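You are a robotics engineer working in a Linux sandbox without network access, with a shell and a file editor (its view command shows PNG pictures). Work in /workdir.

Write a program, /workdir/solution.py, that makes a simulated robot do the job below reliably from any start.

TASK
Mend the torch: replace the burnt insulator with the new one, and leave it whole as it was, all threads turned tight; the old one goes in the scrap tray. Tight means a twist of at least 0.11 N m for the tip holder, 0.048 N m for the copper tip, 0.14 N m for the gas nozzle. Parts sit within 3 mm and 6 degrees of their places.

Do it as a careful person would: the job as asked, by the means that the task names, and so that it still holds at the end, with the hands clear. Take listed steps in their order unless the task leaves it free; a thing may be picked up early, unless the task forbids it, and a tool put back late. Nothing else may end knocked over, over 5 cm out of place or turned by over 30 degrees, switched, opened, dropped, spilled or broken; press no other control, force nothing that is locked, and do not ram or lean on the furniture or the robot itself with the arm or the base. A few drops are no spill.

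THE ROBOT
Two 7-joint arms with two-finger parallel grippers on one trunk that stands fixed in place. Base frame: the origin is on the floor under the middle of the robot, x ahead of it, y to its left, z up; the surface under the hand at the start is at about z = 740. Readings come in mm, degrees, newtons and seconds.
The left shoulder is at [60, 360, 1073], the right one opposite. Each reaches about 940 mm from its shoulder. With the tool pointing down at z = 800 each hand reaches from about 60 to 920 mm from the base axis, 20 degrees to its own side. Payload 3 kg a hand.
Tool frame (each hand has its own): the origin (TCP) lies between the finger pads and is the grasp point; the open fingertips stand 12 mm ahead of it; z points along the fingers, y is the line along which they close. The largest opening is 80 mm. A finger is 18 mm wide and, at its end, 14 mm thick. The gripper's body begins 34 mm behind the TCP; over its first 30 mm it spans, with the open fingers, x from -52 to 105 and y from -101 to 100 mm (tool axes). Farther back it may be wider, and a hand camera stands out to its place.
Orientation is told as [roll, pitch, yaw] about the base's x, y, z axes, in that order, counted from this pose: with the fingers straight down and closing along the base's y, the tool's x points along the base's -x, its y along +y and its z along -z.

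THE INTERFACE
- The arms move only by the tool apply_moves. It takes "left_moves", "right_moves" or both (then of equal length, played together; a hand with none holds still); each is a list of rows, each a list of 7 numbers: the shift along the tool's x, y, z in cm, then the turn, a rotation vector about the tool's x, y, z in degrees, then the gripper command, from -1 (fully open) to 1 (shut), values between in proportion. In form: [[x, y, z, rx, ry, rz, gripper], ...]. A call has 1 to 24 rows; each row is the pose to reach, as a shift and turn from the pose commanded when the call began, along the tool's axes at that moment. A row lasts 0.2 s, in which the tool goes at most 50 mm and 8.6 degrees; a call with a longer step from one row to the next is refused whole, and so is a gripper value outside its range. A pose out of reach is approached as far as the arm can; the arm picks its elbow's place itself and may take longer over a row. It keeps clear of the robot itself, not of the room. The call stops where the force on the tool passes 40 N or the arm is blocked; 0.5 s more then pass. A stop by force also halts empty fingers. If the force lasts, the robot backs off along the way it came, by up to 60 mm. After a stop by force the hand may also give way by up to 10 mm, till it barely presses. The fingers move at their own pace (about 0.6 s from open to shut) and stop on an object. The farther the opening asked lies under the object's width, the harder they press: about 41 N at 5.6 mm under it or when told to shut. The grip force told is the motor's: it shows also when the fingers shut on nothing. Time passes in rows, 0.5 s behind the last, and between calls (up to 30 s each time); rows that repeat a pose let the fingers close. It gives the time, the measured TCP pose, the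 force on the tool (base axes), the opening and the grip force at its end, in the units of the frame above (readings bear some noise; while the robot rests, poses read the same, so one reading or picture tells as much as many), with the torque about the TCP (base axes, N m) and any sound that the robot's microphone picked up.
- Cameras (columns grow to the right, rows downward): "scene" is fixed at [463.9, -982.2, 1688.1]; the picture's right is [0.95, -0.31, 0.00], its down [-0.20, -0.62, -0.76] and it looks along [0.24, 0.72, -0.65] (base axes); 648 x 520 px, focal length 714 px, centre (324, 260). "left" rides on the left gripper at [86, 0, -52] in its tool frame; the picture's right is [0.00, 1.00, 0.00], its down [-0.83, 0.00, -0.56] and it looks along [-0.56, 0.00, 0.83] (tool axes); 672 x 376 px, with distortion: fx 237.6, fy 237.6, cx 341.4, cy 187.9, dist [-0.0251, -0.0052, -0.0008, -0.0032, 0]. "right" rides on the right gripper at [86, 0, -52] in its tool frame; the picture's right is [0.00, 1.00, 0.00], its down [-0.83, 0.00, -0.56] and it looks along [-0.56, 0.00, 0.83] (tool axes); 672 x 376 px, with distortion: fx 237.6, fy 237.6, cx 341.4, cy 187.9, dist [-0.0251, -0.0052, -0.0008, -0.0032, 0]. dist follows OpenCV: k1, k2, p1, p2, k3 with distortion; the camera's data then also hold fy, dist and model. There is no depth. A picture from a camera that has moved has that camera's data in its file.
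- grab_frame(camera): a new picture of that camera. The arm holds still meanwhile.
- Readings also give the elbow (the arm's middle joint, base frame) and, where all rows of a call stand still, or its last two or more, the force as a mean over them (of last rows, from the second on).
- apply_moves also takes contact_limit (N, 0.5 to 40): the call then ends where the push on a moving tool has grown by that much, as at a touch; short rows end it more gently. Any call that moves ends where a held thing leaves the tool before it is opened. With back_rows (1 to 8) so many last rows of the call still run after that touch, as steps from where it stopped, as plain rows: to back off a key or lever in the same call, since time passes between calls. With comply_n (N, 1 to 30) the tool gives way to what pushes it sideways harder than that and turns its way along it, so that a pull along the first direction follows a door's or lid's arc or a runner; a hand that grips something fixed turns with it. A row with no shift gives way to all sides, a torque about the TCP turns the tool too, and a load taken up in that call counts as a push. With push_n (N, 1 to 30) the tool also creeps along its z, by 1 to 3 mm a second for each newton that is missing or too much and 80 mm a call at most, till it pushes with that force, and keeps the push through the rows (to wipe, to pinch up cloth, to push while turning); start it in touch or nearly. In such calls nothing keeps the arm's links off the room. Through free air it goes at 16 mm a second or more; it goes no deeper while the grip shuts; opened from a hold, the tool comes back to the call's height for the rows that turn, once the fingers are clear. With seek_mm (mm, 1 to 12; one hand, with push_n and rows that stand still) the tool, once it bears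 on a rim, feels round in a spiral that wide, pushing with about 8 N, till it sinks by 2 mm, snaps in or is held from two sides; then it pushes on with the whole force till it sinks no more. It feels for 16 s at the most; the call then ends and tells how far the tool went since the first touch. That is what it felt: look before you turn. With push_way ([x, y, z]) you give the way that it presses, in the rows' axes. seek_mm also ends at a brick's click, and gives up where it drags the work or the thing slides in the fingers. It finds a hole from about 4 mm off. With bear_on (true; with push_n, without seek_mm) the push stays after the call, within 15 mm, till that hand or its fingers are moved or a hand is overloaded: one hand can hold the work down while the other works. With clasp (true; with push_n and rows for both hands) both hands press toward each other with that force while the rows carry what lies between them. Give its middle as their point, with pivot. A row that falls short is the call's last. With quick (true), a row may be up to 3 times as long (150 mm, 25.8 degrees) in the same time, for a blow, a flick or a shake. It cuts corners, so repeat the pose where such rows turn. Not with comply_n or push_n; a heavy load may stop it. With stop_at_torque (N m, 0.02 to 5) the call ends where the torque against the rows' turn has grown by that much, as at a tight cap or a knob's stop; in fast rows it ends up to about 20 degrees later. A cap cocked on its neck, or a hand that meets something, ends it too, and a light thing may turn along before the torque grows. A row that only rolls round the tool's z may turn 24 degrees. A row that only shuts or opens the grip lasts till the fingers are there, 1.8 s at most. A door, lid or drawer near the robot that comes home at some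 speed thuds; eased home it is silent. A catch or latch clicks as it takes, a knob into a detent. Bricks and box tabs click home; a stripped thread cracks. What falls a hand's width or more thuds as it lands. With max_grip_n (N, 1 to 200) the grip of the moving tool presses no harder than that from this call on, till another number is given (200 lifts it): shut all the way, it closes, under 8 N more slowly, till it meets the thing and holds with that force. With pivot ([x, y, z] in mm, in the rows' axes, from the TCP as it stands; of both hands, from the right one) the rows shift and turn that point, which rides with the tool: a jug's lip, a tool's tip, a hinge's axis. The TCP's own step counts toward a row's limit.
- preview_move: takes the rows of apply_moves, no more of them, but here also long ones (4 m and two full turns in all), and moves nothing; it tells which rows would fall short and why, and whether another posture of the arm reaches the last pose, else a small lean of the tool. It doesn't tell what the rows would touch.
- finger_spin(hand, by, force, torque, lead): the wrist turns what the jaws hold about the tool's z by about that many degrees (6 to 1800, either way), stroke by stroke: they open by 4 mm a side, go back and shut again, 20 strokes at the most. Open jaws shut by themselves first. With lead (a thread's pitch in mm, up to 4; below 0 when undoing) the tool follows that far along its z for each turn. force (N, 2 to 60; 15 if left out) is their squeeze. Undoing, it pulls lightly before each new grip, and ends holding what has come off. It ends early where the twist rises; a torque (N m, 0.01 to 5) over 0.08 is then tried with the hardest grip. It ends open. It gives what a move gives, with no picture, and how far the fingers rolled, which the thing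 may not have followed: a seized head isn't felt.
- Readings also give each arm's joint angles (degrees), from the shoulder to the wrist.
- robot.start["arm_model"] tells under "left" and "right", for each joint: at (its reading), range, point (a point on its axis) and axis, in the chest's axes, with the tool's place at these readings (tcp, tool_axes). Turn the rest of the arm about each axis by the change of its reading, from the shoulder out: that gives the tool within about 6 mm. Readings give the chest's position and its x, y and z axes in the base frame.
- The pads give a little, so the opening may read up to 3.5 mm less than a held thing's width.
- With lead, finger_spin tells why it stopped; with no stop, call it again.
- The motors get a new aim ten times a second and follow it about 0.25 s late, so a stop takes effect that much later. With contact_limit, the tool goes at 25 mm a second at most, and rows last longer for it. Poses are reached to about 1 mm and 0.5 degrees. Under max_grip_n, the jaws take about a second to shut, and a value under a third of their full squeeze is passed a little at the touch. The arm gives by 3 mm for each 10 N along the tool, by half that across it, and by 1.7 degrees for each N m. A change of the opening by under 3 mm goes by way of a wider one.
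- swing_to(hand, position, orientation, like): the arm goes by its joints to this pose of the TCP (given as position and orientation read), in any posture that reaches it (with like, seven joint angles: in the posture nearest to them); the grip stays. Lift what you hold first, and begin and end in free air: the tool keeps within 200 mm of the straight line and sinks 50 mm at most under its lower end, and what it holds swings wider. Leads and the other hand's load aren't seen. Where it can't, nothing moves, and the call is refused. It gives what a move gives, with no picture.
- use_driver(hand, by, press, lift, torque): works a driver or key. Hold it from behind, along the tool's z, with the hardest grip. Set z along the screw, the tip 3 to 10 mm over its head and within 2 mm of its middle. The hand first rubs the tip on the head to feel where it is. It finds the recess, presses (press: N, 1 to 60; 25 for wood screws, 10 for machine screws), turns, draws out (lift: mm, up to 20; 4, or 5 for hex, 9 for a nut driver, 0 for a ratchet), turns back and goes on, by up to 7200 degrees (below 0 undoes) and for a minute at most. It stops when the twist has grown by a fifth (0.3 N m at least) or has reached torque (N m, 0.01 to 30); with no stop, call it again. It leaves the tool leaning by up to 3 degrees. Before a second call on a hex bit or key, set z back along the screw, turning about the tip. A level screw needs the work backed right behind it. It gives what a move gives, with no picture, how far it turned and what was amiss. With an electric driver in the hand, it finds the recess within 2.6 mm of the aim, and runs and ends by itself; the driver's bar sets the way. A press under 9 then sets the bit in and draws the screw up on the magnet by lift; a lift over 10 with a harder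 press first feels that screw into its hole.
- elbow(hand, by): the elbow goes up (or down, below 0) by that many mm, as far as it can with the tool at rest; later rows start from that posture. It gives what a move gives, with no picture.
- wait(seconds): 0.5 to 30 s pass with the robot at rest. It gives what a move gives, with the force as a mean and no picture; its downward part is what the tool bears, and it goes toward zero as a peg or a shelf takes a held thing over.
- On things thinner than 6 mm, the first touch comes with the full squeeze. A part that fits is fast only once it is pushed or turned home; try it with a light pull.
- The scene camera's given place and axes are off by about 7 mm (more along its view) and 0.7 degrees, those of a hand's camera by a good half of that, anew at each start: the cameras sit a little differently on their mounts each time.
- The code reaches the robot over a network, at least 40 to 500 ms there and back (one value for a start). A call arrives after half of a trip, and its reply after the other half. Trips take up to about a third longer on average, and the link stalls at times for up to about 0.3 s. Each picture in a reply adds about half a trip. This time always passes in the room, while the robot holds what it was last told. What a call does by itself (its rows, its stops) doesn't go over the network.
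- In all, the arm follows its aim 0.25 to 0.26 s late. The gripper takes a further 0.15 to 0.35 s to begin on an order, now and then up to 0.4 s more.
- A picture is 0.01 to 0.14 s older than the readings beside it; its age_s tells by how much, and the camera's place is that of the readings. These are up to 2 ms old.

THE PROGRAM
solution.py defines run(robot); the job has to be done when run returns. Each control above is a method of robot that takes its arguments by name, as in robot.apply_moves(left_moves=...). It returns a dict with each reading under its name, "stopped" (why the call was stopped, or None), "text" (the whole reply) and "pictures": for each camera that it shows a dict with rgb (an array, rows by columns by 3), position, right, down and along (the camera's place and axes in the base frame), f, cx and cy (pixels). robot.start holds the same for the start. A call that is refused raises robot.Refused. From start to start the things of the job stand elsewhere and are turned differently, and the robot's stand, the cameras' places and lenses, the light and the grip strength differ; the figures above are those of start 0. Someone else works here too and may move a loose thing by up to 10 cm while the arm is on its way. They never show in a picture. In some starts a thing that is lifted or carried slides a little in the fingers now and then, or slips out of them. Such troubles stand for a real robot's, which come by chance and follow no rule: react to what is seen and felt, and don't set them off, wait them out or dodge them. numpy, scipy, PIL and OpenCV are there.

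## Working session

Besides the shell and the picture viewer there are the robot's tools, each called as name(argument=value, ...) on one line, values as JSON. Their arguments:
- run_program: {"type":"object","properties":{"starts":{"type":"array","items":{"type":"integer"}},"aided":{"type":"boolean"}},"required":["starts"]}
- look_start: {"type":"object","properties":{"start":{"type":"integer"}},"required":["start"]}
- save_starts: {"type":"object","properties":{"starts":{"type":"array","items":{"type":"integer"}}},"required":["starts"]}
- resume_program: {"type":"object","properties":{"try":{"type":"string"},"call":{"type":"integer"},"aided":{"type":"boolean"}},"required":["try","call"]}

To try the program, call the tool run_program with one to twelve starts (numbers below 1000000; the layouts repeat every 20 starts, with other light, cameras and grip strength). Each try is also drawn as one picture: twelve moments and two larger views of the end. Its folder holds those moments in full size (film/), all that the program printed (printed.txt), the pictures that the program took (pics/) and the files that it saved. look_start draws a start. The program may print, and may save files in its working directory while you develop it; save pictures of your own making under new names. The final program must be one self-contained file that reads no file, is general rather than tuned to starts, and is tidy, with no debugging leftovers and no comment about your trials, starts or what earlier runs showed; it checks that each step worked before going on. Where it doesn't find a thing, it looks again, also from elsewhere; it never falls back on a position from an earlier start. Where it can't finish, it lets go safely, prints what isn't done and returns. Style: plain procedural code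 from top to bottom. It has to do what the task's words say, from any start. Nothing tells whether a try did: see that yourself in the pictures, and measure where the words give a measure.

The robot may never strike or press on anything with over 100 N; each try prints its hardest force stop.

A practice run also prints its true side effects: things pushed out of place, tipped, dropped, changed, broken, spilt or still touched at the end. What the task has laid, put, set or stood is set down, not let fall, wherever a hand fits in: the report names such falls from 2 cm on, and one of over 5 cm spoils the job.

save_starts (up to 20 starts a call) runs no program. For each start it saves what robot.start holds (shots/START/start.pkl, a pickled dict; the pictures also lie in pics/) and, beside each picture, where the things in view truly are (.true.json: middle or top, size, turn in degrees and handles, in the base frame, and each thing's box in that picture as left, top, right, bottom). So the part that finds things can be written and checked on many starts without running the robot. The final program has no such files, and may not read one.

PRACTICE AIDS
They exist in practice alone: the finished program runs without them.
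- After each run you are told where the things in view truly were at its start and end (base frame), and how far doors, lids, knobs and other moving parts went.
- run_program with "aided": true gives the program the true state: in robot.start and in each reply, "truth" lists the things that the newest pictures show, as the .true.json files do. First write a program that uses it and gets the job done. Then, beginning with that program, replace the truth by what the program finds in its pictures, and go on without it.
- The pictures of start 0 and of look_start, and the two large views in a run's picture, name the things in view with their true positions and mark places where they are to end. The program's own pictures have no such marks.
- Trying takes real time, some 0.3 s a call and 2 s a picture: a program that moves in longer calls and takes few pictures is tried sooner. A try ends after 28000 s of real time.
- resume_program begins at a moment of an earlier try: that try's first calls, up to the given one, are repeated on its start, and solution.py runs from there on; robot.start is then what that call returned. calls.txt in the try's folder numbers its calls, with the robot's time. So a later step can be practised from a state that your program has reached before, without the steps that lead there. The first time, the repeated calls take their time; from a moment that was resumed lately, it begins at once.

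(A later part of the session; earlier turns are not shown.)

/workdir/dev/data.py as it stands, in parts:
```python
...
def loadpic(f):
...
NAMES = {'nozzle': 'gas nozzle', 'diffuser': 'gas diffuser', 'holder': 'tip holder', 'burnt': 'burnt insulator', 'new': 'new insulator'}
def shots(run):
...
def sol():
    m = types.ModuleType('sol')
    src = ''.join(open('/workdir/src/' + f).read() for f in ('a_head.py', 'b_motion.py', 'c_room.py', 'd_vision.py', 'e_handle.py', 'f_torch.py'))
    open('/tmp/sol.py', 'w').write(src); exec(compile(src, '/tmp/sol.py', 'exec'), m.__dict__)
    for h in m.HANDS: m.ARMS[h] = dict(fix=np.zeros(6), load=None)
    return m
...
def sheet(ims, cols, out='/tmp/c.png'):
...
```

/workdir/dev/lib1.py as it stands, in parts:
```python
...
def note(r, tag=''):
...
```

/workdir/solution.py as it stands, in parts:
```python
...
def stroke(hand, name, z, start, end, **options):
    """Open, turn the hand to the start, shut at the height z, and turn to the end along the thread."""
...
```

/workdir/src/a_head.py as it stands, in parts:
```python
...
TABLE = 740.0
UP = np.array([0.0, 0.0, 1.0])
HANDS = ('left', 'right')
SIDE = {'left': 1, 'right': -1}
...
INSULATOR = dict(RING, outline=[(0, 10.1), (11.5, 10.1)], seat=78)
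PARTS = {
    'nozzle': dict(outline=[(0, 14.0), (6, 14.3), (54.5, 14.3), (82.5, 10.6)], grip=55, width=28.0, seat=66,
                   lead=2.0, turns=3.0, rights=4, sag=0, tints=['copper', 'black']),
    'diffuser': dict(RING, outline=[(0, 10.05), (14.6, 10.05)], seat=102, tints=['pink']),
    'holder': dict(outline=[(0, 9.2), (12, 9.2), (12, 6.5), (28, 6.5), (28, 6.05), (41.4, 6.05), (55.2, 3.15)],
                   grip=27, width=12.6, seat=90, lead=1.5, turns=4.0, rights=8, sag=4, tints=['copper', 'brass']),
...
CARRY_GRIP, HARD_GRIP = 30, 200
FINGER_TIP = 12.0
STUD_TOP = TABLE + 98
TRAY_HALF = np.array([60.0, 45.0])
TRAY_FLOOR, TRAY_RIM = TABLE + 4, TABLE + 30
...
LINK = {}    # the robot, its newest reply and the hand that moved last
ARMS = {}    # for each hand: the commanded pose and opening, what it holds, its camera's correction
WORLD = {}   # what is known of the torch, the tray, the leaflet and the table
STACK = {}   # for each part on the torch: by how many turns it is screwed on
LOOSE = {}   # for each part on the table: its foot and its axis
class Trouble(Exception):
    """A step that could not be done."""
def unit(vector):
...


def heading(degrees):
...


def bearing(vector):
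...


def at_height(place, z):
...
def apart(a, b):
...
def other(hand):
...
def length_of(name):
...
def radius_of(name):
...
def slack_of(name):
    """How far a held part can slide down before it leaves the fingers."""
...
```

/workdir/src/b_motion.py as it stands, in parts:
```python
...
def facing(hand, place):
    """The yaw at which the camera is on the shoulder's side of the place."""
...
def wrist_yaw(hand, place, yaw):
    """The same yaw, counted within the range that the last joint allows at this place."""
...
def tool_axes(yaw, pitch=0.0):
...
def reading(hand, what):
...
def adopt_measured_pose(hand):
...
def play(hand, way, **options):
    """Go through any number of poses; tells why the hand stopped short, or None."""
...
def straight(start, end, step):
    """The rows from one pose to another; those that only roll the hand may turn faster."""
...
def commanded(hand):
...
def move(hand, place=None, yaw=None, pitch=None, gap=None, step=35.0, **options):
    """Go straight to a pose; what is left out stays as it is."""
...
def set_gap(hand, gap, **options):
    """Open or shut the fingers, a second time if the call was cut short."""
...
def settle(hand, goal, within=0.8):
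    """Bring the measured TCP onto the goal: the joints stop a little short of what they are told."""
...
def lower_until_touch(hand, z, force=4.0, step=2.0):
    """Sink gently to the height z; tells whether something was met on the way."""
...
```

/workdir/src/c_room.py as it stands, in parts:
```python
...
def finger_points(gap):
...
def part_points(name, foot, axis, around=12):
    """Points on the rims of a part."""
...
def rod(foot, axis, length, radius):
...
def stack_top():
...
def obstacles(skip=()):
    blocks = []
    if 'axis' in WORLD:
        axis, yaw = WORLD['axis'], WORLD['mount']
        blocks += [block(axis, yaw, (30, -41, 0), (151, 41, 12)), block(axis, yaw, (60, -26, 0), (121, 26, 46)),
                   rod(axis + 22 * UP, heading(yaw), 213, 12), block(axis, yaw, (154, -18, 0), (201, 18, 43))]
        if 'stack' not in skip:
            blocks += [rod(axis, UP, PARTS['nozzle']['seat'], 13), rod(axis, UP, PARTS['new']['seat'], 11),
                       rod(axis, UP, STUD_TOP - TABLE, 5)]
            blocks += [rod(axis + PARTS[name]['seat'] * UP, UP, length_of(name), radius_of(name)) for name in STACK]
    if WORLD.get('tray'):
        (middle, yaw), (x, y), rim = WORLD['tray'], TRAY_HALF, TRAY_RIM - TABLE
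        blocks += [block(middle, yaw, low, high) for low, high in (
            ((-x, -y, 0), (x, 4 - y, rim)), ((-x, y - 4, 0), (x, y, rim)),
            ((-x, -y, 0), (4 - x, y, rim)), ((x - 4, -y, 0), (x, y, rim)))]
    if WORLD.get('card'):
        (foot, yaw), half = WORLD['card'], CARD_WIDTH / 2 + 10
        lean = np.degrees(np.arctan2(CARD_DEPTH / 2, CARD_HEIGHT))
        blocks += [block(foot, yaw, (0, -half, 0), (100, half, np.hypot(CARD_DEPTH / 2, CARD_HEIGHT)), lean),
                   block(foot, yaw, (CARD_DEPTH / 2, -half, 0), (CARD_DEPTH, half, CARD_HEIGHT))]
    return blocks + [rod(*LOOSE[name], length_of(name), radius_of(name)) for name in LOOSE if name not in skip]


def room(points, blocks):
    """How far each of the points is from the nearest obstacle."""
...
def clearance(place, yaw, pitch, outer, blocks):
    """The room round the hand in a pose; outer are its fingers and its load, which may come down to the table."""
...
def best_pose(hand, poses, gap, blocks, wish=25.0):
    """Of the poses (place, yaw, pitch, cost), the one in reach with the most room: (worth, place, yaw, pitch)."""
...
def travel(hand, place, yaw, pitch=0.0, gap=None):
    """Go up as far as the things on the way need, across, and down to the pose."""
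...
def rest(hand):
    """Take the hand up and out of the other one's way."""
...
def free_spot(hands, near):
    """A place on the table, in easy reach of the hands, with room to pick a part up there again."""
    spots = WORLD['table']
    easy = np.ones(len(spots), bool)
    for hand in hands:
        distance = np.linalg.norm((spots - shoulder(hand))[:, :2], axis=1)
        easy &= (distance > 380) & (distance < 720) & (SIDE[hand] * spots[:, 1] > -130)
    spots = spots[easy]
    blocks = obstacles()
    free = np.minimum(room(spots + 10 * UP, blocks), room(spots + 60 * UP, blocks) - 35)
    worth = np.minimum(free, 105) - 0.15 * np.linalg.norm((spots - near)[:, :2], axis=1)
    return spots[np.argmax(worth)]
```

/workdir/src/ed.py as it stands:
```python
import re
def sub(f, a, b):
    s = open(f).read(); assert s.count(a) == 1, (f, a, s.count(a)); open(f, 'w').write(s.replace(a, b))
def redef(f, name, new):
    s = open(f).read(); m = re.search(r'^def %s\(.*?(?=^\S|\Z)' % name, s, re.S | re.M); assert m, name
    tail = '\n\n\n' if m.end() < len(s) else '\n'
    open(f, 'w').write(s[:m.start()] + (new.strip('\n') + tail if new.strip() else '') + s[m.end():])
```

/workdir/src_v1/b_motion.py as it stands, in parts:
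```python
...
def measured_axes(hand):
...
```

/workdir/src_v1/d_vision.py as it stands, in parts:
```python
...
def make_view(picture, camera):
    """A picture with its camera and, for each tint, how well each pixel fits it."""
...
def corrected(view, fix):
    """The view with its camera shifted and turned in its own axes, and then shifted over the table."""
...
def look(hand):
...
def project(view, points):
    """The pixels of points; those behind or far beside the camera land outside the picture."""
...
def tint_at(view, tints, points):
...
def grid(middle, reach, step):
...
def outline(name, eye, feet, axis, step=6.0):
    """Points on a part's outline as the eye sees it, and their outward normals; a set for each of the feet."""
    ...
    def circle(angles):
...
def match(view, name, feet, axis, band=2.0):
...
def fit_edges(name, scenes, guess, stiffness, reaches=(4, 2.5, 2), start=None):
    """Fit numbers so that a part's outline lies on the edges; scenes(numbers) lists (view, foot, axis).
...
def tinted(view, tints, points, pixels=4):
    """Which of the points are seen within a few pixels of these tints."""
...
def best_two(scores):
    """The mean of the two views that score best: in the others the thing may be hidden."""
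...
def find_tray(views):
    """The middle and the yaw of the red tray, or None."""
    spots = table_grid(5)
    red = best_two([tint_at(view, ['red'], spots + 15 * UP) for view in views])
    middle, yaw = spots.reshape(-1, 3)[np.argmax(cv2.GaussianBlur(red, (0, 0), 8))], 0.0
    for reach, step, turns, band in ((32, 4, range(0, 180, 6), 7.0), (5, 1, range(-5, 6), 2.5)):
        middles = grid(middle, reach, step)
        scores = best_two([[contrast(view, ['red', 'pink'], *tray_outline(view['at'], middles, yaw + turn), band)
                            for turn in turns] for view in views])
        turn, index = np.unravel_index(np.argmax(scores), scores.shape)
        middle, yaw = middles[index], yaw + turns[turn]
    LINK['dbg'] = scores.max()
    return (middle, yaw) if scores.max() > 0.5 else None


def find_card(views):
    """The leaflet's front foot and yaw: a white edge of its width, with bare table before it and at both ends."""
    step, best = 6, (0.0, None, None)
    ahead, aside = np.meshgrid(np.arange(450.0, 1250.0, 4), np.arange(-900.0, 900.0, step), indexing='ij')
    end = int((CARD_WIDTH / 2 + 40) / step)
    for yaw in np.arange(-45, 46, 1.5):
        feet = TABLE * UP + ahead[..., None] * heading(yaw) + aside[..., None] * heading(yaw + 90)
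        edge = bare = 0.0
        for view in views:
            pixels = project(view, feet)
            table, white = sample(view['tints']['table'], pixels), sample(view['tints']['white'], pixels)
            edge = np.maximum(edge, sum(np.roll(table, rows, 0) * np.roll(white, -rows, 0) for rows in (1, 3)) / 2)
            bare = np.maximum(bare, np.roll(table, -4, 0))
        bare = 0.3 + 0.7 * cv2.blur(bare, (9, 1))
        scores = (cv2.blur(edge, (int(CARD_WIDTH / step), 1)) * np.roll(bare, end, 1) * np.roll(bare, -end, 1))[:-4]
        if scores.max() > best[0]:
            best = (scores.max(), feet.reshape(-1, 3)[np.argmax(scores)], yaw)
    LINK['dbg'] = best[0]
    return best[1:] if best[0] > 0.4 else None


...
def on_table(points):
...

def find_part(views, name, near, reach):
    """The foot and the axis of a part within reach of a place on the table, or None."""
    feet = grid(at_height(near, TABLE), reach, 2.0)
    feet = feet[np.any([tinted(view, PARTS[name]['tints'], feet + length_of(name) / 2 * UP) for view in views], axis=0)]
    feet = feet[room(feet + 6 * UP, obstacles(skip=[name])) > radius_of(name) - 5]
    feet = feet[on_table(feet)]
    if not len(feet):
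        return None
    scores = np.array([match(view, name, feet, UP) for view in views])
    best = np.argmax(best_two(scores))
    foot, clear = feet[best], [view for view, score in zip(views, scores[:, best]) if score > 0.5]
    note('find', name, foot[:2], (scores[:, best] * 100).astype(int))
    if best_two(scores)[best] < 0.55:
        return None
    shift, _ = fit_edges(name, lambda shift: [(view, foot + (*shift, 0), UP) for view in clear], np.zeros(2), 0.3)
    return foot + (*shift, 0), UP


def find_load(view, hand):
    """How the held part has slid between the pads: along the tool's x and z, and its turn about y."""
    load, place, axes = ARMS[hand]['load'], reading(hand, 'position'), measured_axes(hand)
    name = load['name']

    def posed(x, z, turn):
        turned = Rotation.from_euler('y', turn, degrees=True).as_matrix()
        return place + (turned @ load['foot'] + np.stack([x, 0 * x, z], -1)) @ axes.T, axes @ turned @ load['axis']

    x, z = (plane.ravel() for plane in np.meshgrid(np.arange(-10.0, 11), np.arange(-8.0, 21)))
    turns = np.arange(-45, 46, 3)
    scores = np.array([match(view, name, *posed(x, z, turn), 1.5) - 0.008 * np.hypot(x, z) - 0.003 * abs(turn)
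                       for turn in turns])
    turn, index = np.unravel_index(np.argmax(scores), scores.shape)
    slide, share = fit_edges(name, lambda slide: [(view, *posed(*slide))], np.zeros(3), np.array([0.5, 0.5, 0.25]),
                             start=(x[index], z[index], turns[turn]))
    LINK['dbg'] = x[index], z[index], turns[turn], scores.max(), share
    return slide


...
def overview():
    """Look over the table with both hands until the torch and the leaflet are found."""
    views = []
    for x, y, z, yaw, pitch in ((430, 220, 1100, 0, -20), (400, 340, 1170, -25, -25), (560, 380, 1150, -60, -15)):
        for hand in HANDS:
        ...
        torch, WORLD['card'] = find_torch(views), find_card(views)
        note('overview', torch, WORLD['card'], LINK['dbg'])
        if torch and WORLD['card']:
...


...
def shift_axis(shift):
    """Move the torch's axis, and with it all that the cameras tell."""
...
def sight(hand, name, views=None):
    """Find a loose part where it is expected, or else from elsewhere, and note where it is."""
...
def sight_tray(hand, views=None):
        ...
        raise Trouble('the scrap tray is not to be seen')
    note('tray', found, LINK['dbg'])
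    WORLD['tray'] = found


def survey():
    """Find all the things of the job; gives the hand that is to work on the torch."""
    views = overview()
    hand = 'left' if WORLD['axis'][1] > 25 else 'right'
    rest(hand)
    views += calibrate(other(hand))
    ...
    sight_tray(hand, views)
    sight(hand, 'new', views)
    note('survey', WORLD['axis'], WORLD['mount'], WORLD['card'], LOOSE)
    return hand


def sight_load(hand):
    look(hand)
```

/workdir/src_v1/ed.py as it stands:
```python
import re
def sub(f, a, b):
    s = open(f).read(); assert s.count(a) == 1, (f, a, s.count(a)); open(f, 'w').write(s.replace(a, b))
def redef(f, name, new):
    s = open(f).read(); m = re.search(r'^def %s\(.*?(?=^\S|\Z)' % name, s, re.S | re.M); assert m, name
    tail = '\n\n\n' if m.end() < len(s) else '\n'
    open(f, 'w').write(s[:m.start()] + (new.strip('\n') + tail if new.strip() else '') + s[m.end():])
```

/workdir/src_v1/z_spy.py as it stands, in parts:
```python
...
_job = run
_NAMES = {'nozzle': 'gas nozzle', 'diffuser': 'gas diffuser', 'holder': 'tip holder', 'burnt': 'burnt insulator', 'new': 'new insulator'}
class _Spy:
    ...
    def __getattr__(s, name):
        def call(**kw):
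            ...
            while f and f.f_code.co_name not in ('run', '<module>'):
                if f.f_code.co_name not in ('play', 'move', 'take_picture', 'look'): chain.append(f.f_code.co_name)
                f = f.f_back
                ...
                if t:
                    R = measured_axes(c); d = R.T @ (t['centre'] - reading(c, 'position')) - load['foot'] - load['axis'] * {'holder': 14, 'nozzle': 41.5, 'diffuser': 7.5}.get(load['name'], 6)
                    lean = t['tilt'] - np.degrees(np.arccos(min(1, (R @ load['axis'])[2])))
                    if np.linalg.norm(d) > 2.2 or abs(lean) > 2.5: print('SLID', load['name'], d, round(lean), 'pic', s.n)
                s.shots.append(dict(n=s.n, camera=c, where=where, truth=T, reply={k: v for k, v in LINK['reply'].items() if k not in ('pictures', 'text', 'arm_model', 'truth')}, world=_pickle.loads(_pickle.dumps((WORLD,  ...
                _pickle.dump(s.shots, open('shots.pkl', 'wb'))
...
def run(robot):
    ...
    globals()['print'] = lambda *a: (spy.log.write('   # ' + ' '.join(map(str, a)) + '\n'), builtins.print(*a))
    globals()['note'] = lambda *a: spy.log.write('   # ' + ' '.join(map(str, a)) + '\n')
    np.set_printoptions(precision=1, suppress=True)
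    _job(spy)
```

```bash
cd /workdir/src && python - <<'E'
from ed import *
sub('c_room.py',"""[rod(axis, UP, PARTS['nozzle']['seat'], 13), rod(axis, UP, PARTS['new']['seat'], 11),""","""[rod(axis, UP, PARTS['nozzle']['seat'], 13), rod(axis, UP, INSULATOR['seat'], 11),""")
f='d_vision.py'
redef(f,'find_load','''
''')
redef(f,'other','')
redef(f,'sight_load','')
redef(f,'find_part','''
def resting_foot(name, middle, axis):
    """The foot of a part that rests on the table with this axis and with its middle over this place."""
    foot = middle - length_of(name) / 2 * axis
    return foot * (1, 1, 0) + (TABLE - part_points(name, np.zeros(3), axis)[:, 2].min()) * UP


def lying_axis(name, yaw):
    return unit(heading(yaw) - np.radians(PARTS[name]['sag']) * UP)


def likely_middles(views, name, near, reach, height):
    """The free places within reach of a place on the table where the part's tint is seen at this height."""
    middles = grid(at_height(near, TABLE + height), reach, 2.0)
    middles = middles[np.any([tinted(view, PARTS[name]['tints'][:1], middles) for view in views], axis=0)]
    middles = middles[room(middles + (8 - height) * UP, obstacles(skip=[name])) > radius_of(name) - 5]
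    return middles[on_table(middles)]


def best_match(views, name, middles, axis):
    """Of these places, the one where a part with this axis is seen best: (score, middle, the views that show it)."""
    if not len(middles):
        return 0.0, None, []
    scores = np.array([match(view, name, resting_foot(name, middles, axis), axis) for view in views])
    best = np.argmax(best_two(scores))
    return best_two(scores)[best], middles[best], [view for view, score in zip(views, scores[:, best]) if score > 0.5]


def find_part(views, name, near, reach):
    """The foot and the axis of a part that stands or lies within reach of a place on the table, or None."""
    score, middle, clear = best_match(views, name, likely_middles(views, name, near, reach, length_of(name) / 2), UP)
    note('find', name, middle, round(score, 2))
    yaw = None
    if score < 0.88:
        middles = likely_middles(views, name, near, reach, radius_of(name))
        for trial in range(0, 360, 10):
            lying = best_match(views, name, middles, lying_axis(name, trial))
            if lying[0] > score + 0.05 * (yaw is None):
                (score, middle, clear), yaw = lying, trial
        note('  lying?', middle, yaw, round(score, 2))
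    if score < 0.6:
        return None

    def posed(change):
        axis = UP if yaw is None else lying_axis(name, yaw + change[2])
        return resting_foot(name, middle + (*change[:2], 0), axis), axis

    change, _ = fit_edges(name, lambda change: [(view, *posed(change)) for view in clear], np.zeros(3),
                          np.array([0.3, 0.3, 0.1]))
    return posed(change)


def is_bare(view, spot):
    return tint_at(view, ['table'], grid(spot, 12, 3)).mean() > 0.8
''')
sub(f,"sight(hand, 'new', views)","sight(hand, 'new insulator', views)")
sub(f,'''    """Find all the things of the job; gives the hand that is to work on the torch."""
    views = overview()
    hand = 'left' if WORLD['axis'][1] > 25 else 'right'
''','''    """Find all the things of the job, and choose the hand that is to work on the torch."""
    views = overview()
    hand = WORLD['worker'] = 'left' if WORLD['axis'][1] > 25 else 'right'
''')
sub(f,'''WORLD['card'], LOOSE)
    return hand
''','''WORLD['card'], LOOSE)
''')
sub(f,"    LINK['dbg'] = scores.max()\n","    note('tray score', scores.max())\n")
sub(f,"    LINK['dbg'] = best[0]\n","    note('card score', best[0])\n")
sub(f,"note('overview', torch, WORLD['card'], LINK['dbg'])","note('overview', torch, WORLD['card'])")
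sub(f,"note('tray', found, LINK['dbg'])","note('tray', found)")
s=open(f).read().rstrip('\n')+'\n'; open(f,'w').write(s)
E
cat > e_handle.py <<'E'


# ---------------------------------------------------------------- picking up and setting down

def holds(hand, name):
    return abs(float(reading(hand, 'opening')) - PARTS[name]['width']) < 3.0


def take_load(hand, name, foot, axis):
    axes = ARMS[hand]['axes']
    ARMS[hand]['load'] = dict(name=name, foot=axes.T @ (foot - reading(hand, 'position')), axis=axes.T @ axis)


def tips_below(pitch):
    """How far the fingertips reach below the TCP."""
    return FINGER_TIP * np.cos(np.radians(pitch)) + 9 * abs(np.sin(np.radians(pitch)))


def grasp_pose(hand, name):
    """The best pose in which the hand can close on a part on the table.

    A lying part is best taken with the hand leaning toward its top: leaning back then stands it up.
    """
    foot, axis = LOOSE[name]
    if axis[2] > 0.5:
        point = foot + PARTS[name]['grip'] * UP
        ways = [(yaw, pitch, 0.5 * abs(pitch) + 8 * bool(pitch) + 0.03 * abs(yaw - facing(hand, point)))
                for yaw in yaw_choices(hand, point) for pitch in (0, 6, -6, 12, -12, 18, -18, 24, 30, 36, 42)]
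    else:
        point = foot + min(PARTS[name]['grip'], length_of(name) - 2) * axis
        ahead, back = (wrist_yaw(hand, point, bearing(axis) + turn) for turn in (0, 180))
        ways = [(ahead, 50, 0), (ahead, 45, 3)]
        ways += [(yaw, pitch, 40 + 0.3 * abs(pitch)) for yaw in (ahead, back) for pitch in (0, 12, -12, 24, 36)]
        ways = [way for way in ways if abs(way[0] - np.mean(yaw_choices(hand, point))) < 150]
    poses = [(at_height(point, max(point[2], TABLE + tips_below(pitch) + 2.5)), yaw, pitch, cost)
             for yaw, pitch, cost in ways]
    return best_pose(hand, poses, PARTS[name]['width'] + 14, obstacles(skip=[name]))


def top_of(name):
    return part_points(name, *LOOSE[name])[:, 2].max()


def pick_up(hand, name):
    """Take a part from the table; False where this hand cannot get at it."""
    width = PARTS[name]['width']
    for _ in range(7):
        pose = grasp_pose(hand, name)
        if pose is None:
            return False
        _, place, yaw, pitch = pose
        travel(hand, at_height(place, top_of(name) + 45), yaw, pitch, gap=width + 30)
        foot, axis = LOOSE[name]
        sight(hand, name)
        shift = LOOSE[name][0] - foot
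        if np.linalg.norm(shift) > 4 or LOOSE[name][1] @ axis < 0.995:
            note('MOVED', name, shift)
            continue
        place = place + shift
        over = at_height(place, top_of(name) + 20)
        move(hand, over, gap=width + 14)
        settle(hand, over, 2.0)
        if not move(hand, place, step=4, contact_limit=5):
            settle(hand, place, 1.2)
            set_gap(hand, 0, max_grip_n=CARRY_GRIP)
            if holds(hand, name):
                take_load(hand, name, *LOOSE.pop(name))
                move(hand, place + (slack_of(name) + 15) * UP, step=10)
                look(hand)  # dev
                return True
            set_gap(hand, width + 14)
        note('MISSED', name)
        move(hand, over)
    raise Trouble('the %s could not be picked up' % name)


def let_go(hand):
    """Open the fingers a little and lift them clear of the part."""
    arm = ARMS[hand]
    name = arm['load']['name']
    top = (arm['place'] + part_points(**arm['load']) @ arm['axes'].T)[:, 2].max()
    set_gap(hand, PARTS[name]['width'] + 12)
    arm['load'] = None
    move(hand, at_height(arm['place'], top + 40), step=15)


def pose_over(load, spot, yaw, pitch):
    """Where the TCP is when the held part comes to rest with its foot over the spot."""
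    axes = tool_axes(yaw, pitch)
    below = max(-(part_points(**load) @ axes.T)[:, 2].min(), tips_below(pitch))
    return at_height(spot - axes @ load['foot'], spot[2] + below)


def standing_pose(hand, spots):
    """The best pose that stands the held part on one of the spots (place, cost)."""
    load = ARMS[hand]['load']
    part = PARTS[load['name']]
    upright = -np.degrees(np.arctan2(-load['axis'][0], -load['axis'][2]))
    leans = [lean for lean in (0, 4, -4, 8, -8, 14, -14, 21, -21, 28)
             if abs(lean) <= part['rights'] and abs(upright + lean) < 52]
    poses = [(pose_over(load, spot, yaw, upright + lean), yaw, upright + lean,
              cost + 0.6 * abs(lean) + 0.03 * abs(yaw - facing(hand, spot)))
             for spot, cost in spots for lean in leans for yaw in yaw_choices(hand, spot, 15)]
    return best_pose(hand, poses, part['width'] + 12, obstacles())


def lying_pose(hand, spot):
    """The pose that lays the held part down again with its top to the side, from where it can be stood up."""
    load, pitch = ARMS[hand]['load'], ARMS[hand]['pitch']
    yaw = wrist_yaw(hand, spot, facing(hand, spot) - 90 * SIDE[hand] - bearing(tool_axes(0, pitch) @ load['axis']))
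    return best_pose(hand, [(pose_over(load, spot, yaw, pitch), yaw, pitch, 0)], 40, obstacles())


def hover(hand, place, yaw, pitch, extra=0.0):
    """Carry the part over the place, high enough even if it has slid in the fingers."""
    travel(hand, place + (slack_of(ARMS[hand]['load']['name']) + 15 + extra) * UP, yaw, pitch)


def set_down(hand, place):
    """From above the place, sink until the held part rests, and let it go there."""
    load = ARMS[hand]['load']
    move(hand, place + 8 * UP, step=4, contact_limit=4)
    if not lower_until_touch(hand, place[2] - 12, force=3, step=1.2):
        raise Trouble('found nothing to set the %s on' % load['name'])
    note('touch', round(reading(hand, 'position')[2] - place[2], 1))
    foot = at_height(place + ARMS[hand]['axes'] @ load['foot'], TABLE)
    let_go(hand)
    LOOSE[load['name']] = (foot, UP)


def park(hand, hands=None):
    """Put the held part on a free spot of the table, standing if the hand can turn it so."""
    name = ARMS[hand]['load']['name']
    for _ in range(5):
        spot = free_spot(hands or [hand], WORLD['axis'])
        pose = standing_pose(hand, [(spot, 0)]) or lying_pose(hand, spot)
        if pose:
            hover(hand, *pose[1:], extra=20)
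            if is_bare(look(hand), spot):
                set_down(hand, pose[1])
                sight(hand, name)
                return
        note('SPOT REFUSED', spot, pose)
        WORLD['table'] = WORLD['table'][np.linalg.norm(WORLD['table'] - spot, axis=1) > 45]
    raise Trouble('there is no room to put the %s down' % name)


def hand_over(hand):
    """Put the held part where both hands reach, and make way for the other hand."""
    park(hand, HANDS)
    rest(hand)


def fetch(hand, name):
    """Get a part from the table into the hand, held along the fingers."""
    for _ in range(6):
        if not pick_up(hand, name):
            rest(hand)
            if not pick_up(other(hand), name):
                raise Trouble('the %s is out of reach' % name)
            hand_over(other(hand))
        elif ARMS[hand]['load']['axis'][2] > -0.999:
            park(hand)
        else:
            return
    raise Trouble('the %s could not be stood up' % name)


def in_tray(place):
    middle, yaw = WORLD['tray']
    return (np.abs(np.array([heading(yaw), heading(yaw + 90)]) @ (place - middle)) < TRAY_HALF - 6).all()


def put_in_tray(hand):
    """Set the held part down in the tray; False where this hand cannot get there."""
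    for _ in range(6):
        middle, yaw = WORLD['tray']
        pose = standing_pose(hand, [(at_height(middle + x * heading(yaw) + y * heading(yaw + 90), TRAY_FLOOR),
                                     0.15 * np.hypot(x, y)) for x in (0, -16, 16, -32, 32) for y in (0, -18, 18)])
        if pose is None:
            return False
        hover(hand, *pose[1:], extra=65)
        sight_tray(hand)
        if apart(middle, WORLD['tray'][0]) < 5:
            name = ARMS[hand]['load']['name']
            set_down(hand, pose[1])
            move(hand, ARMS[hand]['place'] + 40 * UP)
            view = look(hand)
            sight_tray(hand, [view])
            sight(hand, name, [view])
            return True
    raise Trouble('the tray does not keep its place')
E
cat > f_torch.py <<'E'


# ---------------------------------------------------------------- work on the torch

def on_axis(z):
    return at_height(WORLD['axis'], z)


def foot_height(name, turns):
    """The height of a part's foot on the torch when it is screwed on by so many turns."""
    part = PARTS[name]
    return TABLE + part['seat'] + part['lead'] * np.clip(part['turns'] - turns, 0, part['turns'])


def grip_place(name):
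    return on_axis(foot_height(name, STACK[name]) + PARTS[name]['grip'])


def stroke_ends(hand):
    """The lowest and the highest yaw between which the hand can turn freely on the torch."""
    place, blocks, fingers = on_axis(STUD_TOP + 18), obstacles(skip=['stack']), finger_points(40)
    ends = []
    for way in (-1, 1):
        yaw = facing(hand, place) + 30 * way
        while abs(yaw - facing(hand, place)) < 89 and clearance(place, yaw + 10 * way, 0, fingers, blocks) > 12:
            yaw += 10 * way
        ends.append(yaw)
    return ends


def reach_onto_torch(hand, name, place, yaw):
    """Come down over the torch with the fingers open for a part."""
    over = on_axis(stack_top() + 35)
    travel(hand, over, yaw, gap=PARTS[name]['width'] + 16)
    settle(hand, over, 2.0)
    if move(hand, place, step=5, contact_limit=6):
        raise Trouble('the fingers met something on the way to the ' + name)
    settle(hand, place, 1.2)


def grip(hand, name, force):
    set_gap(hand, 0, max_grip_n=force)
    if not holds(hand, name):
        raise Trouble('the %s is not between the fingers' % name)


def leave_torch(hand, name):
    set_gap(hand, PARTS[name]['width'] + 14)
    move(hand, on_axis(stack_top() + 40), step=15)


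def feel_axis(hand, name):
    """Pinch the part from two sides: each time the fingers draw the TCP onto its middle."""
    ahead = facing(hand, WORLD['axis'])
    reach_onto_torch(hand, name, grip_place(name), ahead + 45)
    for yaw in (ahead + 45, ahead - 45):
        move(hand, grip_place(name), yaw)
        grip(hand, name, HARD_GRIP)
        across = heading(yaw + 90)
        shift_axis(across * (across @ (reading(hand, 'position') - WORLD['axis'])))
        set_gap(hand, PARTS[name]['width'] + 12)
    note('axis', WORLD['axis'])
    leave_torch(hand, name)


def regrip(hand, name, yaw):
    """Open the fingers a little, turn the hand to the yaw, and shut them hard on the part again."""
    for _ in range(3):
        opened = (*commanded(hand)[:3], PARTS[name]['width'] + 9)
        ready = (grip_place(name), yaw, 0.0)
        way = [opened] * 2 + straight(opened, (*ready, opened[3]), 5) + [(*ready, 0.0)] * 2
        if not play(hand, way, max_grip_n=HARD_GRIP) and holds(hand, name):
            return
        note('REGRIP FAILED')
    raise Trouble('the %s could not be gripped' % name)


def turn(hand, name, yaw, **options):
    """Turn the gripped part along its thread until the hand has this yaw; tells whether it got there."""
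    start = ARMS[hand]['yaw']
    height = foot_height(name, STACK[name] + (start - yaw) / 360) + PARTS[name]['grip']
    stop = move(hand, on_axis(height), yaw, 0.0, **options)
    STACK[name] += (start - ARMS[hand]['yaw']) / 360
    return not stop


def comes_off(hand):
    """Pull lightly: a part that is off its thread rises with the hand."""
    place, before = ARMS[hand]['place'], reading(hand, 'position')[2]
    move(hand, place + 5 * UP, step=1.7)
    if reading(hand, 'position')[2] - before > 2.5 and reading(hand, 'ft_force')[2] > -4:
        return True
    move(hand, place)
    return False


def unscrew(hand, name):
    """Turn a part off its thread, stroke by stroke, and keep hold of it."""
    low, high = stroke_ends(hand)
    reach_onto_torch(hand, name, grip_place(name), low)
    for _ in range(int(360 * (PARTS[name]['turns'] + 3) / (high - low))):
        regrip(hand, name, low)
        turn(hand, name, high)
        if STACK[name] < 0.3 and comes_off(hand):
            note(name, 'off at', STACK[name])
            return
    raise Trouble('the %s does not come off its thread' % name)


def take_off(hand, name):
    """Free the topmost part of the torch and draw it straight up."""
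    if PARTS[name]['turns']:
        unscrew(hand, name)
    else:
        reach_onto_torch(hand, name, grip_place(name), facing(hand, WORLD['axis']))
        grip(hand, name, CARRY_GRIP)
    place = ARMS[hand]['place']
    take_load(hand, name, on_axis(reading(hand, 'position')[2] - PARTS[name]['grip']), UP)
    del STACK[name]
    if move(hand, on_axis(stack_top() + length_of(name) + FINGER_TIP + 10), step=5, contact_limit=12):
        lower_until_touch(hand, place[2] - 10)
        ARMS[hand]['load'], STACK[name] = None, 0.0
        raise Trouble('the %s does not come off' % name)
    look(hand)  # dev


def take(hand, name):
    """Get a part into the hand from wherever it is."""
    if name in STACK:
        take_off(hand, name)
    else:
        fetch(hand, name)


def slide_on(hand, name, yaw):
    """Lower the held part over the torch as far as it goes; tells by how much the hand then stands too high."""
    below = tool_axes(yaw) @ ARMS[hand]['load']['foot']
    over, home = on_axis(stack_top() + 4) - below, foot_height(name, 0) - below[2]
    hover(hand, over, yaw, 0.0)
    look(hand)  # dev
    if not move(hand, over, step=4, contact_limit=4):
        settle(hand, over)
    if not lower_until_touch(hand, home - 8):
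        raise Trouble('the %s has met nothing to rest on' % name)
    note(name, 'high by', round(reading(hand, 'position')[2] - home, 1))
    if reading(hand, 'position')[2] > home + 3:
        play(hand, [commanded(hand)] * 2, push_n=8, seek_mm=3)
        note(name, 'after seek', round(reading(hand, 'position')[2] - home, 1))
    look(hand)  # dev
    return reading(hand, 'position')[2] - home


def mean_twist(hand):
    twists = [reading(hand, 'wrist_torque')[2]]
    for _ in range(2):
        LINK['reply'] = LINK['robot'].wait(seconds=0.5)
        twists.append(reading(hand, 'wrist_torque')[2])
    return np.mean(twists)


def turn_tight(hand, twist, last_yaw, times):
    """Turn the gripped part on in small steps until it has resisted with this twist so many times, or with far more."""
    while ARMS[hand]['yaw'] > last_yaw:
        move(hand, yaw=ARMS[hand]['yaw'] - 2.5)
        felt = mean_twist(hand) if reading(hand, 'wrist_torque')[2] > 0.7 * twist else 0.0
        times -= felt > twist
        if not times or felt > 1.7 * twist:
            return True
    return False


# ---------------------------------------------------------------- the steps of the job

def strip(hand, name):
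    """Take a part off the torch and stand it on the table."""
    if name in STACK:
        take_off(hand, name)
        park(hand)


def scrap(hand, name):
    if name in STACK or not in_tray(LOOSE[name][0]):
        take(hand, name)
        if not put_in_tray(hand):
            hand_over(hand)
            if not pick_up(other(hand), name) or not put_in_tray(other(hand)):
                raise Trouble('the tray is out of reach')
            rest(other(hand))
    if not in_tray(LOOSE[name][0]):
        raise Trouble('the %s is not in the tray' % name)


def put_on(hand, name):
    """Slip a ring onto the torch."""
    take(hand, name)
    if slide_on(hand, name, facing(hand, WORLD['axis'])) > 8:
        raise Trouble('the %s does not go down to its seat' % name)
    let_go(hand)
    STACK[name] = 0.0
    look(hand)  # dev


def screw_on(hand, name):
    """Set a part on its thread and turn it down, stroke by stroke."""
    part = PARTS[name]
    take(hand, name)
    low, high = stroke_ends(hand)
    slide_on(hand, name, high)
    move(hand, on_axis(reading(hand, 'position')[2] - 1 - part['lead'] * (high - low) / 360), low)
    if comes_off(hand):
        raise Trouble('the thread of the %s has not taken' % name)
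    ARMS[hand]['load'], STACK[name] = None, (high - low) / 360
    for _ in range(int(360 * (part['turns'] + 3) / (high - low))):
        regrip(hand, name, high)
        resists = not turn(hand, name, low, stop_at_torque=0.1)
        if STACK[name] > part['turns'] + (-0.2 if resists else 0.4):
            note(name, 'turned', STACK[name] * 360)
            leave_torch(hand, name)
            return
    raise Trouble('the %s jams on its thread' % name)


def tighten_holder(hand, name):
    """The pads slip on the round neck, so take the hexagon, with the hand leaning back to clear the tip."""
    ahead, place = facing(hand, WORLD['axis']), on_axis(TABLE + PARTS[name]['seat'] + 16.5)
    back = -heading(ahead + 45)
    travel(hand, place + 70 * UP + 45 * back, ahead + 45, -47.0, gap=30)
    move(hand, place + 22 * (UP + back), step=10)
    settle(hand, place + 22 * (UP + back), 1.5)
    if move(hand, place, step=3, contact_limit=5):
        raise Trouble('the fingers met something on the way to the hexagon')
    settle(hand, place, 1.2)
    set_gap(hand, 0, max_grip_n=HARD_GRIP)
    tight = reading(hand, 'opening') > 14 and turn_tight(hand, 0.16, ahead - 45, 3)
    set_gap(hand, 30)
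    move(hand, place + 70 * UP - 45 * heading(ARMS[hand]['yaw']), step=12)
    if not tight:
        raise Trouble('the holder is not tight yet')


def tighten(hand, name, above, twist, times):
    """Grip a part on the torch from above, so much higher than usual, and turn it tight."""
    ahead = facing(hand, WORLD['axis'])
    reach_onto_torch(hand, name, grip_place(name) + above * UP, ahead + 30)
    grip(hand, name, HARD_GRIP)
    tight = turn_tight(hand, twist, ahead - 30, times)
    leave_torch(hand, name)
    look(hand)  # dev
    if not tight:
        raise Trouble('it is not tight yet')


def tighten_tip(hand, name):
    tighten(hand, name, 16, 0.07, 3)


def tighten_nozzle(hand, name):
    tighten(hand, name, 0, 0.22, 2)


STEPS = [('find the middle of the torch', feel_axis, 'nozzle'),
         ('take the gas nozzle off', strip, 'nozzle'),
         ('take the gas diffuser off', strip, 'diffuser'),
         ('take the tip holder off', strip, 'holder'),
         ('put the burnt insulator in the scrap tray', scrap, 'burnt insulator'),
         ('put the new insulator on', put_on, 'new insulator'),
         ('screw the tip holder on', screw_on, 'holder'),
         ('tighten the tip holder', tighten_holder, 'holder'),
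         ('tighten the copper tip', tighten_tip, 'holder'),
         ('put the gas diffuser on', put_on, 'diffuser'),
         ('screw the gas nozzle on', screw_on, 'nozzle'),
         ('tighten the gas nozzle', tighten_nozzle, 'nozzle')]


# ---------------------------------------------------------------- after trouble

def find_dropped(hand, name):
    """Find a part that has slipped: back on the torch if it was held over it, or else on the table."""
    if name in STACK or apart(LOOSE[name][0], WORLD['axis']) < 20:
        LOOSE.pop(name, None)
        STACK[name] = 0.0
        reach_onto_torch(hand, name, grip_place(name), facing(hand, WORLD['axis']))
        set_gap(hand, 0, max_grip_n=CARRY_GRIP)
        there = holds(hand, name)
        leave_torch(hand, name)
        if there:
            return
        del STACK[name]
    sight(hand, name)


def regroup():
    """Put down or let go of what is held, lift the hand clear, and find what has slipped."""
    hand = LINK['hand']
    if ARMS[hand]['load']:
        park(hand, {hand, WORLD['worker']})
    else:
        if ARMS[hand]['gap'] == 0:
            set_gap(hand, min(80.0, float(reading(hand, 'opening')) + 14))
        if ARMS[hand]['place'][2] < stack_top() + 60:
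            move(hand, ARMS[hand]['place'] + 60 * UP, step=5, contact_limit=10)
    if 'dropped' in WORLD:
        find_dropped(hand, WORLD['dropped'])
        del WORLD['dropped']
    if hand != WORLD.get('worker', hand):
        rest(hand)


def persist(step, *arguments, troubled=False):
    """Do a step, and after trouble try it again from how things then stand; tells whether it is done."""
    for _ in range(5):
        try:
            if troubled:
                regroup()
            step(*arguments)
            return True
        except (Trouble, LINK['robot'].Refused) as trouble:
            print('Trouble:', trouble)
            troubled = True
    return False


def run(robot):
    LINK.update(robot=robot, reply=robot.start, hand=HANDS[0])
    STACK.update({name: PARTS[name]['turns'] for name in ('burnt insulator', 'holder', 'diffuser', 'nozzle')})
    for hand in HANDS:
        ARMS[hand] = dict(gap=80.0, load=None, fix=np.zeros(8))
        adopt_measured_pose(hand)
    to_do = list(STEPS)
    if persist(survey):
        while to_do and persist(to_do[0][1], WORLD['worker'], to_do[0][2]):
            del to_do[0]
    WORLD.pop('dropped', None)
    persist(rest, LINK['hand'], troubled=bool(to_do))
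    print('Not done: ' + '; '.join(words for words, _, _ in to_do) if to_do else 'The torch is mended.')
E
python - <<'E'
from ed import *
f='z_spy.py'
sub(f,"'burnt': 'burnt insulator', 'new': 'new insulator'}","'burnt insulator': 'burnt insulator', 'new insulator': 'new insulator'}")
sub(f,"('play', 'move', 'take_picture', 'look')","('send', 'play', 'move', 'take_picture', 'look', 'persist')")
sub(f,"R = measured_axes(c);","R = ARMS[c]['axes'];")
sub(f,"stack=list(WORLD.get('stack', []))","stack=dict(STACK)")
sub(f,"    globals()['note'] = lambda *a: spy.log.write('   # ' + ' '.join(map(str, a)) + '\\n')","    globals()['note'] = lambda *a: (spy.log.write('   # ' + ' '.join(map(str, a)) + '\\n'), str(a[0]).isupper() and builtins.print(*a))")
E
cat > build.sh <<'E'
cd /workdir/src
case $1 in
 dev) cat a_head.py b_motion.py c_room.py d_vision.py e_handle.py f_torch.py $2 z_spy.py > ../solution.py;;
 final) cat a_head.py b_motion.py c_room.py d_vision.py e_handle.py f_torch.py | grep -v '^ *note(' | grep -v '# dev$' > ../solution.py;;
esac
python -m py_compile ../solution.py
E
bash build.sh final && python -m pyflakes ../solution.py; bash build.sh dev
```

```text
python3.13: No module named pyflakes
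```

```bash
cd /workdir/src && python - <<'E'
from ed import *
sub('c_room.py',"""    spots = spots[easy]
""","""    if not easy.any():
        raise Trouble('there is no free spot on the table')
    spots = spots[easy]
""")
sub('f_torch.py',"""def persist(""","""def stand_clear(hand):
    \"\"\"Put down what is still held, right where the hand is, and take the hand away.\"\"\"
    if ARMS[hand]['load']:
        lower_until_touch(hand, TABLE)
        let_go(hand)
    rest(hand)


def persist(""")
sub('f_torch.py',"""    persist(rest, LINK['hand'], troubled=bool(to_do))
""","""    if to_do:
        persist(regroup)
    persist(stand_clear, LINK['hand'])
""")
sub('f_torch.py',"""def persist(step, *arguments, troubled=False):""","""def persist(step, *arguments):""")
sub('f_torch.py',"""    for _ in range(5):
        try:
            if troubled:""","""    for attempt in range(5):
        try:
            if attempt:""")
sub('f_torch.py',"""            troubled = True
""","")
E
cd ../dev && cat > t_find.py <<'E'
from data import *
import time, sys
s = sol(); notes=[]; s.note = lambda *a: notes.append(a)
REN={'burnt':'burnt insulator','new':'new insulator'}
def load_world(x):
    W,L = x['world']; s.WORLD.clear(); s.WORLD.update(W); s.LOOSE.clear(); s.LOOSE.update({REN.get(k,k):v for k,v in L.items()})
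    s.STACK.clear(); s.STACK.update({REN.get(k,k):0 for k in x['stack']})
TN=dict(NAMES, **{v:v for v in REN.values()})
for run in sorted(os.path.basename(r) for r in glob.glob('/workdir/runs/02[34]_*')):
    out=[]
    for x in shots(run):
        w=x['where']
        if not (w.startswith('sight<p') or w=='scrap' or w=='sight_load<park'): continue
        load_world(x); h=x['camera']; p=np.array(x['reply'][h+'_position'])
        v = s.corrected(s.make_view(loadpic(x['file']), h), x['arm']['fix'])
        if w=='sight_load<park':
            out.append('bare%d'%(100*s.tint_at(v,['table'],s.grid(s.at_height(p,740),12,3)).mean())); continue
        if w=='scrap': s.LOOSE['burnt insulator']=(s.at_height(p,740),s.UP)
        name=min(s.LOOSE,key=lambda k:s.apart(s.LOOSE[k][0],p))
        notes.clear(); t=time.time(); f=s.find_part([v],name,s.LOOSE[name][0],130); t=time.time()-t
        T=x['T'].get(TN[name])
        out.append('%s%s %s'%(name[:3], '/'.join('%d'%(100*n[-1]) for n in notes), 'NONE' if f is None else ('%.1f'%s.apart(f[0],T['centre']) if T else '?')+('' if f[1][2]>.9 else ' LYING')) + (' %.1fs'%t if t>1 else ''))
    print(run,' | '.join(out),flush=True)
E
python t_find.py
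```

```text
023_start10 bare73 | noz93 0.5 | bare99 | dif95 0.3 | bare99 | hol94 0.2 | bur63/69 60.0 LYING 1.3s | new96 0.6 | hol94 0.3 | dif95 0.5 | noz93 0.5
023_start11 bare68 | noz93 1.0 | bare99 | dif96 0.4 | bare99 | hol97 0.8 | bur64/64 64.7 | new97 0.5 | hol94 1.0 | dif95 0.8 | noz91 1.0 | noz92 0.8 | noz88 0.5
023_start3 bare78 | noz92 0.7 | bare99 | dif95 0.3 | bare99 | hol95 1.3 | bur67/67 4.6 | new91 2.0 | new88/88 1.5 1.9s | new96 0.5 | hol95 1.0 | dif95 0.3 | noz94 0.5 | noz90 0.9 | noz95 0.7
023_start4 bare75 | noz94 0.9 | bare99 | dif95 0.3 | bare99 | hol93 0.8 | bur82/82 4.2 | new96 6.2 | new96 0.7 | new95 0.5 | hol91 0.6 | dif96 0.2 | noz94 0.9
023_start5 bare71 | noz94 0.4 | bare99 | dif95 0.6 | bare99 | hol94 1.0 | bur75/75 3.3 1.1s | new97 0.5 | new95 0.4 | new96 0.4 | hol96 1.1 | dif95 0.5 | noz90 0.3
023_start7 bare74 | noz95 0.8 | bare99 | dif95 0.6 | bare99 | hol97 0.7 | bur66/72 68.0 LYING | new96 0.7 | new96 0.3 | new96 0.3 | hol96 0.9 | dif94 0.2 | noz94 0.5
024_start12 bare14 | noz95 0.7 | bare99 | dif94 0.5 | bare99 | hol96 1.7 | bur63/63 3.5 | new96 0.5 | hol98 0.7
024_start13 bare77 | noz95 1.3 | bare99 | dif95 0.5 | bare99 | hol94 0.7 | bur69/69 4.1 | new94 0.6 | hol93 0.5 | dif95 0.4 | noz93 1.0
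024_start14 bare73 | noz94 1.0 | bare99 | dif93 0.4 | bare99 | hol95 1.7 | bur80/87 5.2 LYING 1.3s | new97 0.5 | hol94 1.3 | dif92 0.3 | noz93 1.0
024_start15 bare74 | noz92 0.5 | bare99 | dif96 0.9 | bare99 | hol94 0.5 | bur76/89 6.0 LYING | new97 0.6 | hol92 0.8 | dif95 0.4 | noz92 0.5
024_start16 bare74 | noz94 0.6 | bare99 | dif95 0.1 | bare99 | hol96 0.8 | bur68/68 4.2 1.0s | new97 0.6 | hol92 1.3 | dif95 0.5 | noz94 1.0
024_start17 bare74 | noz94 1.0 | bare99 | dif95 0.6 | bare99 | hol96 1.4 | bur76/76 3.0 1.2s | new95 0.6 | hol96 1.3 | dif95 0.6 | noz93 0.9
024_start19 bare68 | noz93 0.5 | bare99 | dif95 0.5 | bare99 | hol94 0.1 | bur65/72 57.4 LYING 1.1s | new93 0.3 | hol93 0.2 | dif95 0.2 | noz95 0.4
024_start20 bare78 | noz90 0.4 | bare99 | dif95 0.4 | bare99 | hol94 1.4 | bur99 0.2 | bur98 1.2 | new96 0.8 | hol94 1.2 | dif52/60 9.7 LYING | dif95 0.7 | noz91 0.5
024_start21 bare70 | noz92 0.2 | bare99 | dif94 0.7 | bare99 | hol92 1.0 | bur70/70 3.7 | new91 0.3 | new92 1.2 | new96 0.8 | hol94 1.2 | dif95 0.7 | noz94 0.6
024_start22 bare77 | noz94 0.5 | bare99 | dif95 0.6 | bare99 | hol96 1.4 | bur60/67 62.8 LYING | new95 0.6 | hol93 1.3 | dif64/64 4.8 | dif95 1.0 | noz92 0.6
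024_start24 bare69 | noz90 0.2 | bare99 | dif95 0.3 | bare99 | hol95 0.9 | bur91 3.8 | new91 0.7 | new97 0.8 | hol95 0.8 | dif95 0.5 | noz91 0.2
024_start26 bare74 | noz92 0.8 | bare99 | dif96 0.3 | bare99 | hol97 0.9 | bur73/73 4.0 | new95 0.7 | hol97 0.9 | dif95 0.7 | noz92 1.1
```

```bash
cd /workdir/dev && cat > t_tray2.py <<'E'
from data import *
s = sol(); s.note = lambda *a: None
ims=[]
for run in ('023_start10','023_start11','023_start3','024_start22','024_start24','024_start15'):
    for x in shots(run):
        if x['where']=='scrap':
            v = s.corrected(s.make_view(loadpic(x['file']), x['camera']), x['arm']['fix'])
            foot = s.at_height(x['T']['burnt insulator']['centre'], 744)
            im = np.clip(v['rgb']*1.3,0,255).astype(np.uint8)
            for p in s.project(v, s.outline('burnt insulator', v['at'], foot, s.UP)[0][0]): cv2.circle(im,(int(p[0]),int(p[1])),1,(0,255,0),-1)
            t = np.dstack([v['tints']['black']*255]*3).astype(np.uint8)
            ims += [im[76:,180:500], t[76:,180:500]]
sheet(ims,4)
E
python t_tray2.py
```

```text
(no output)
```

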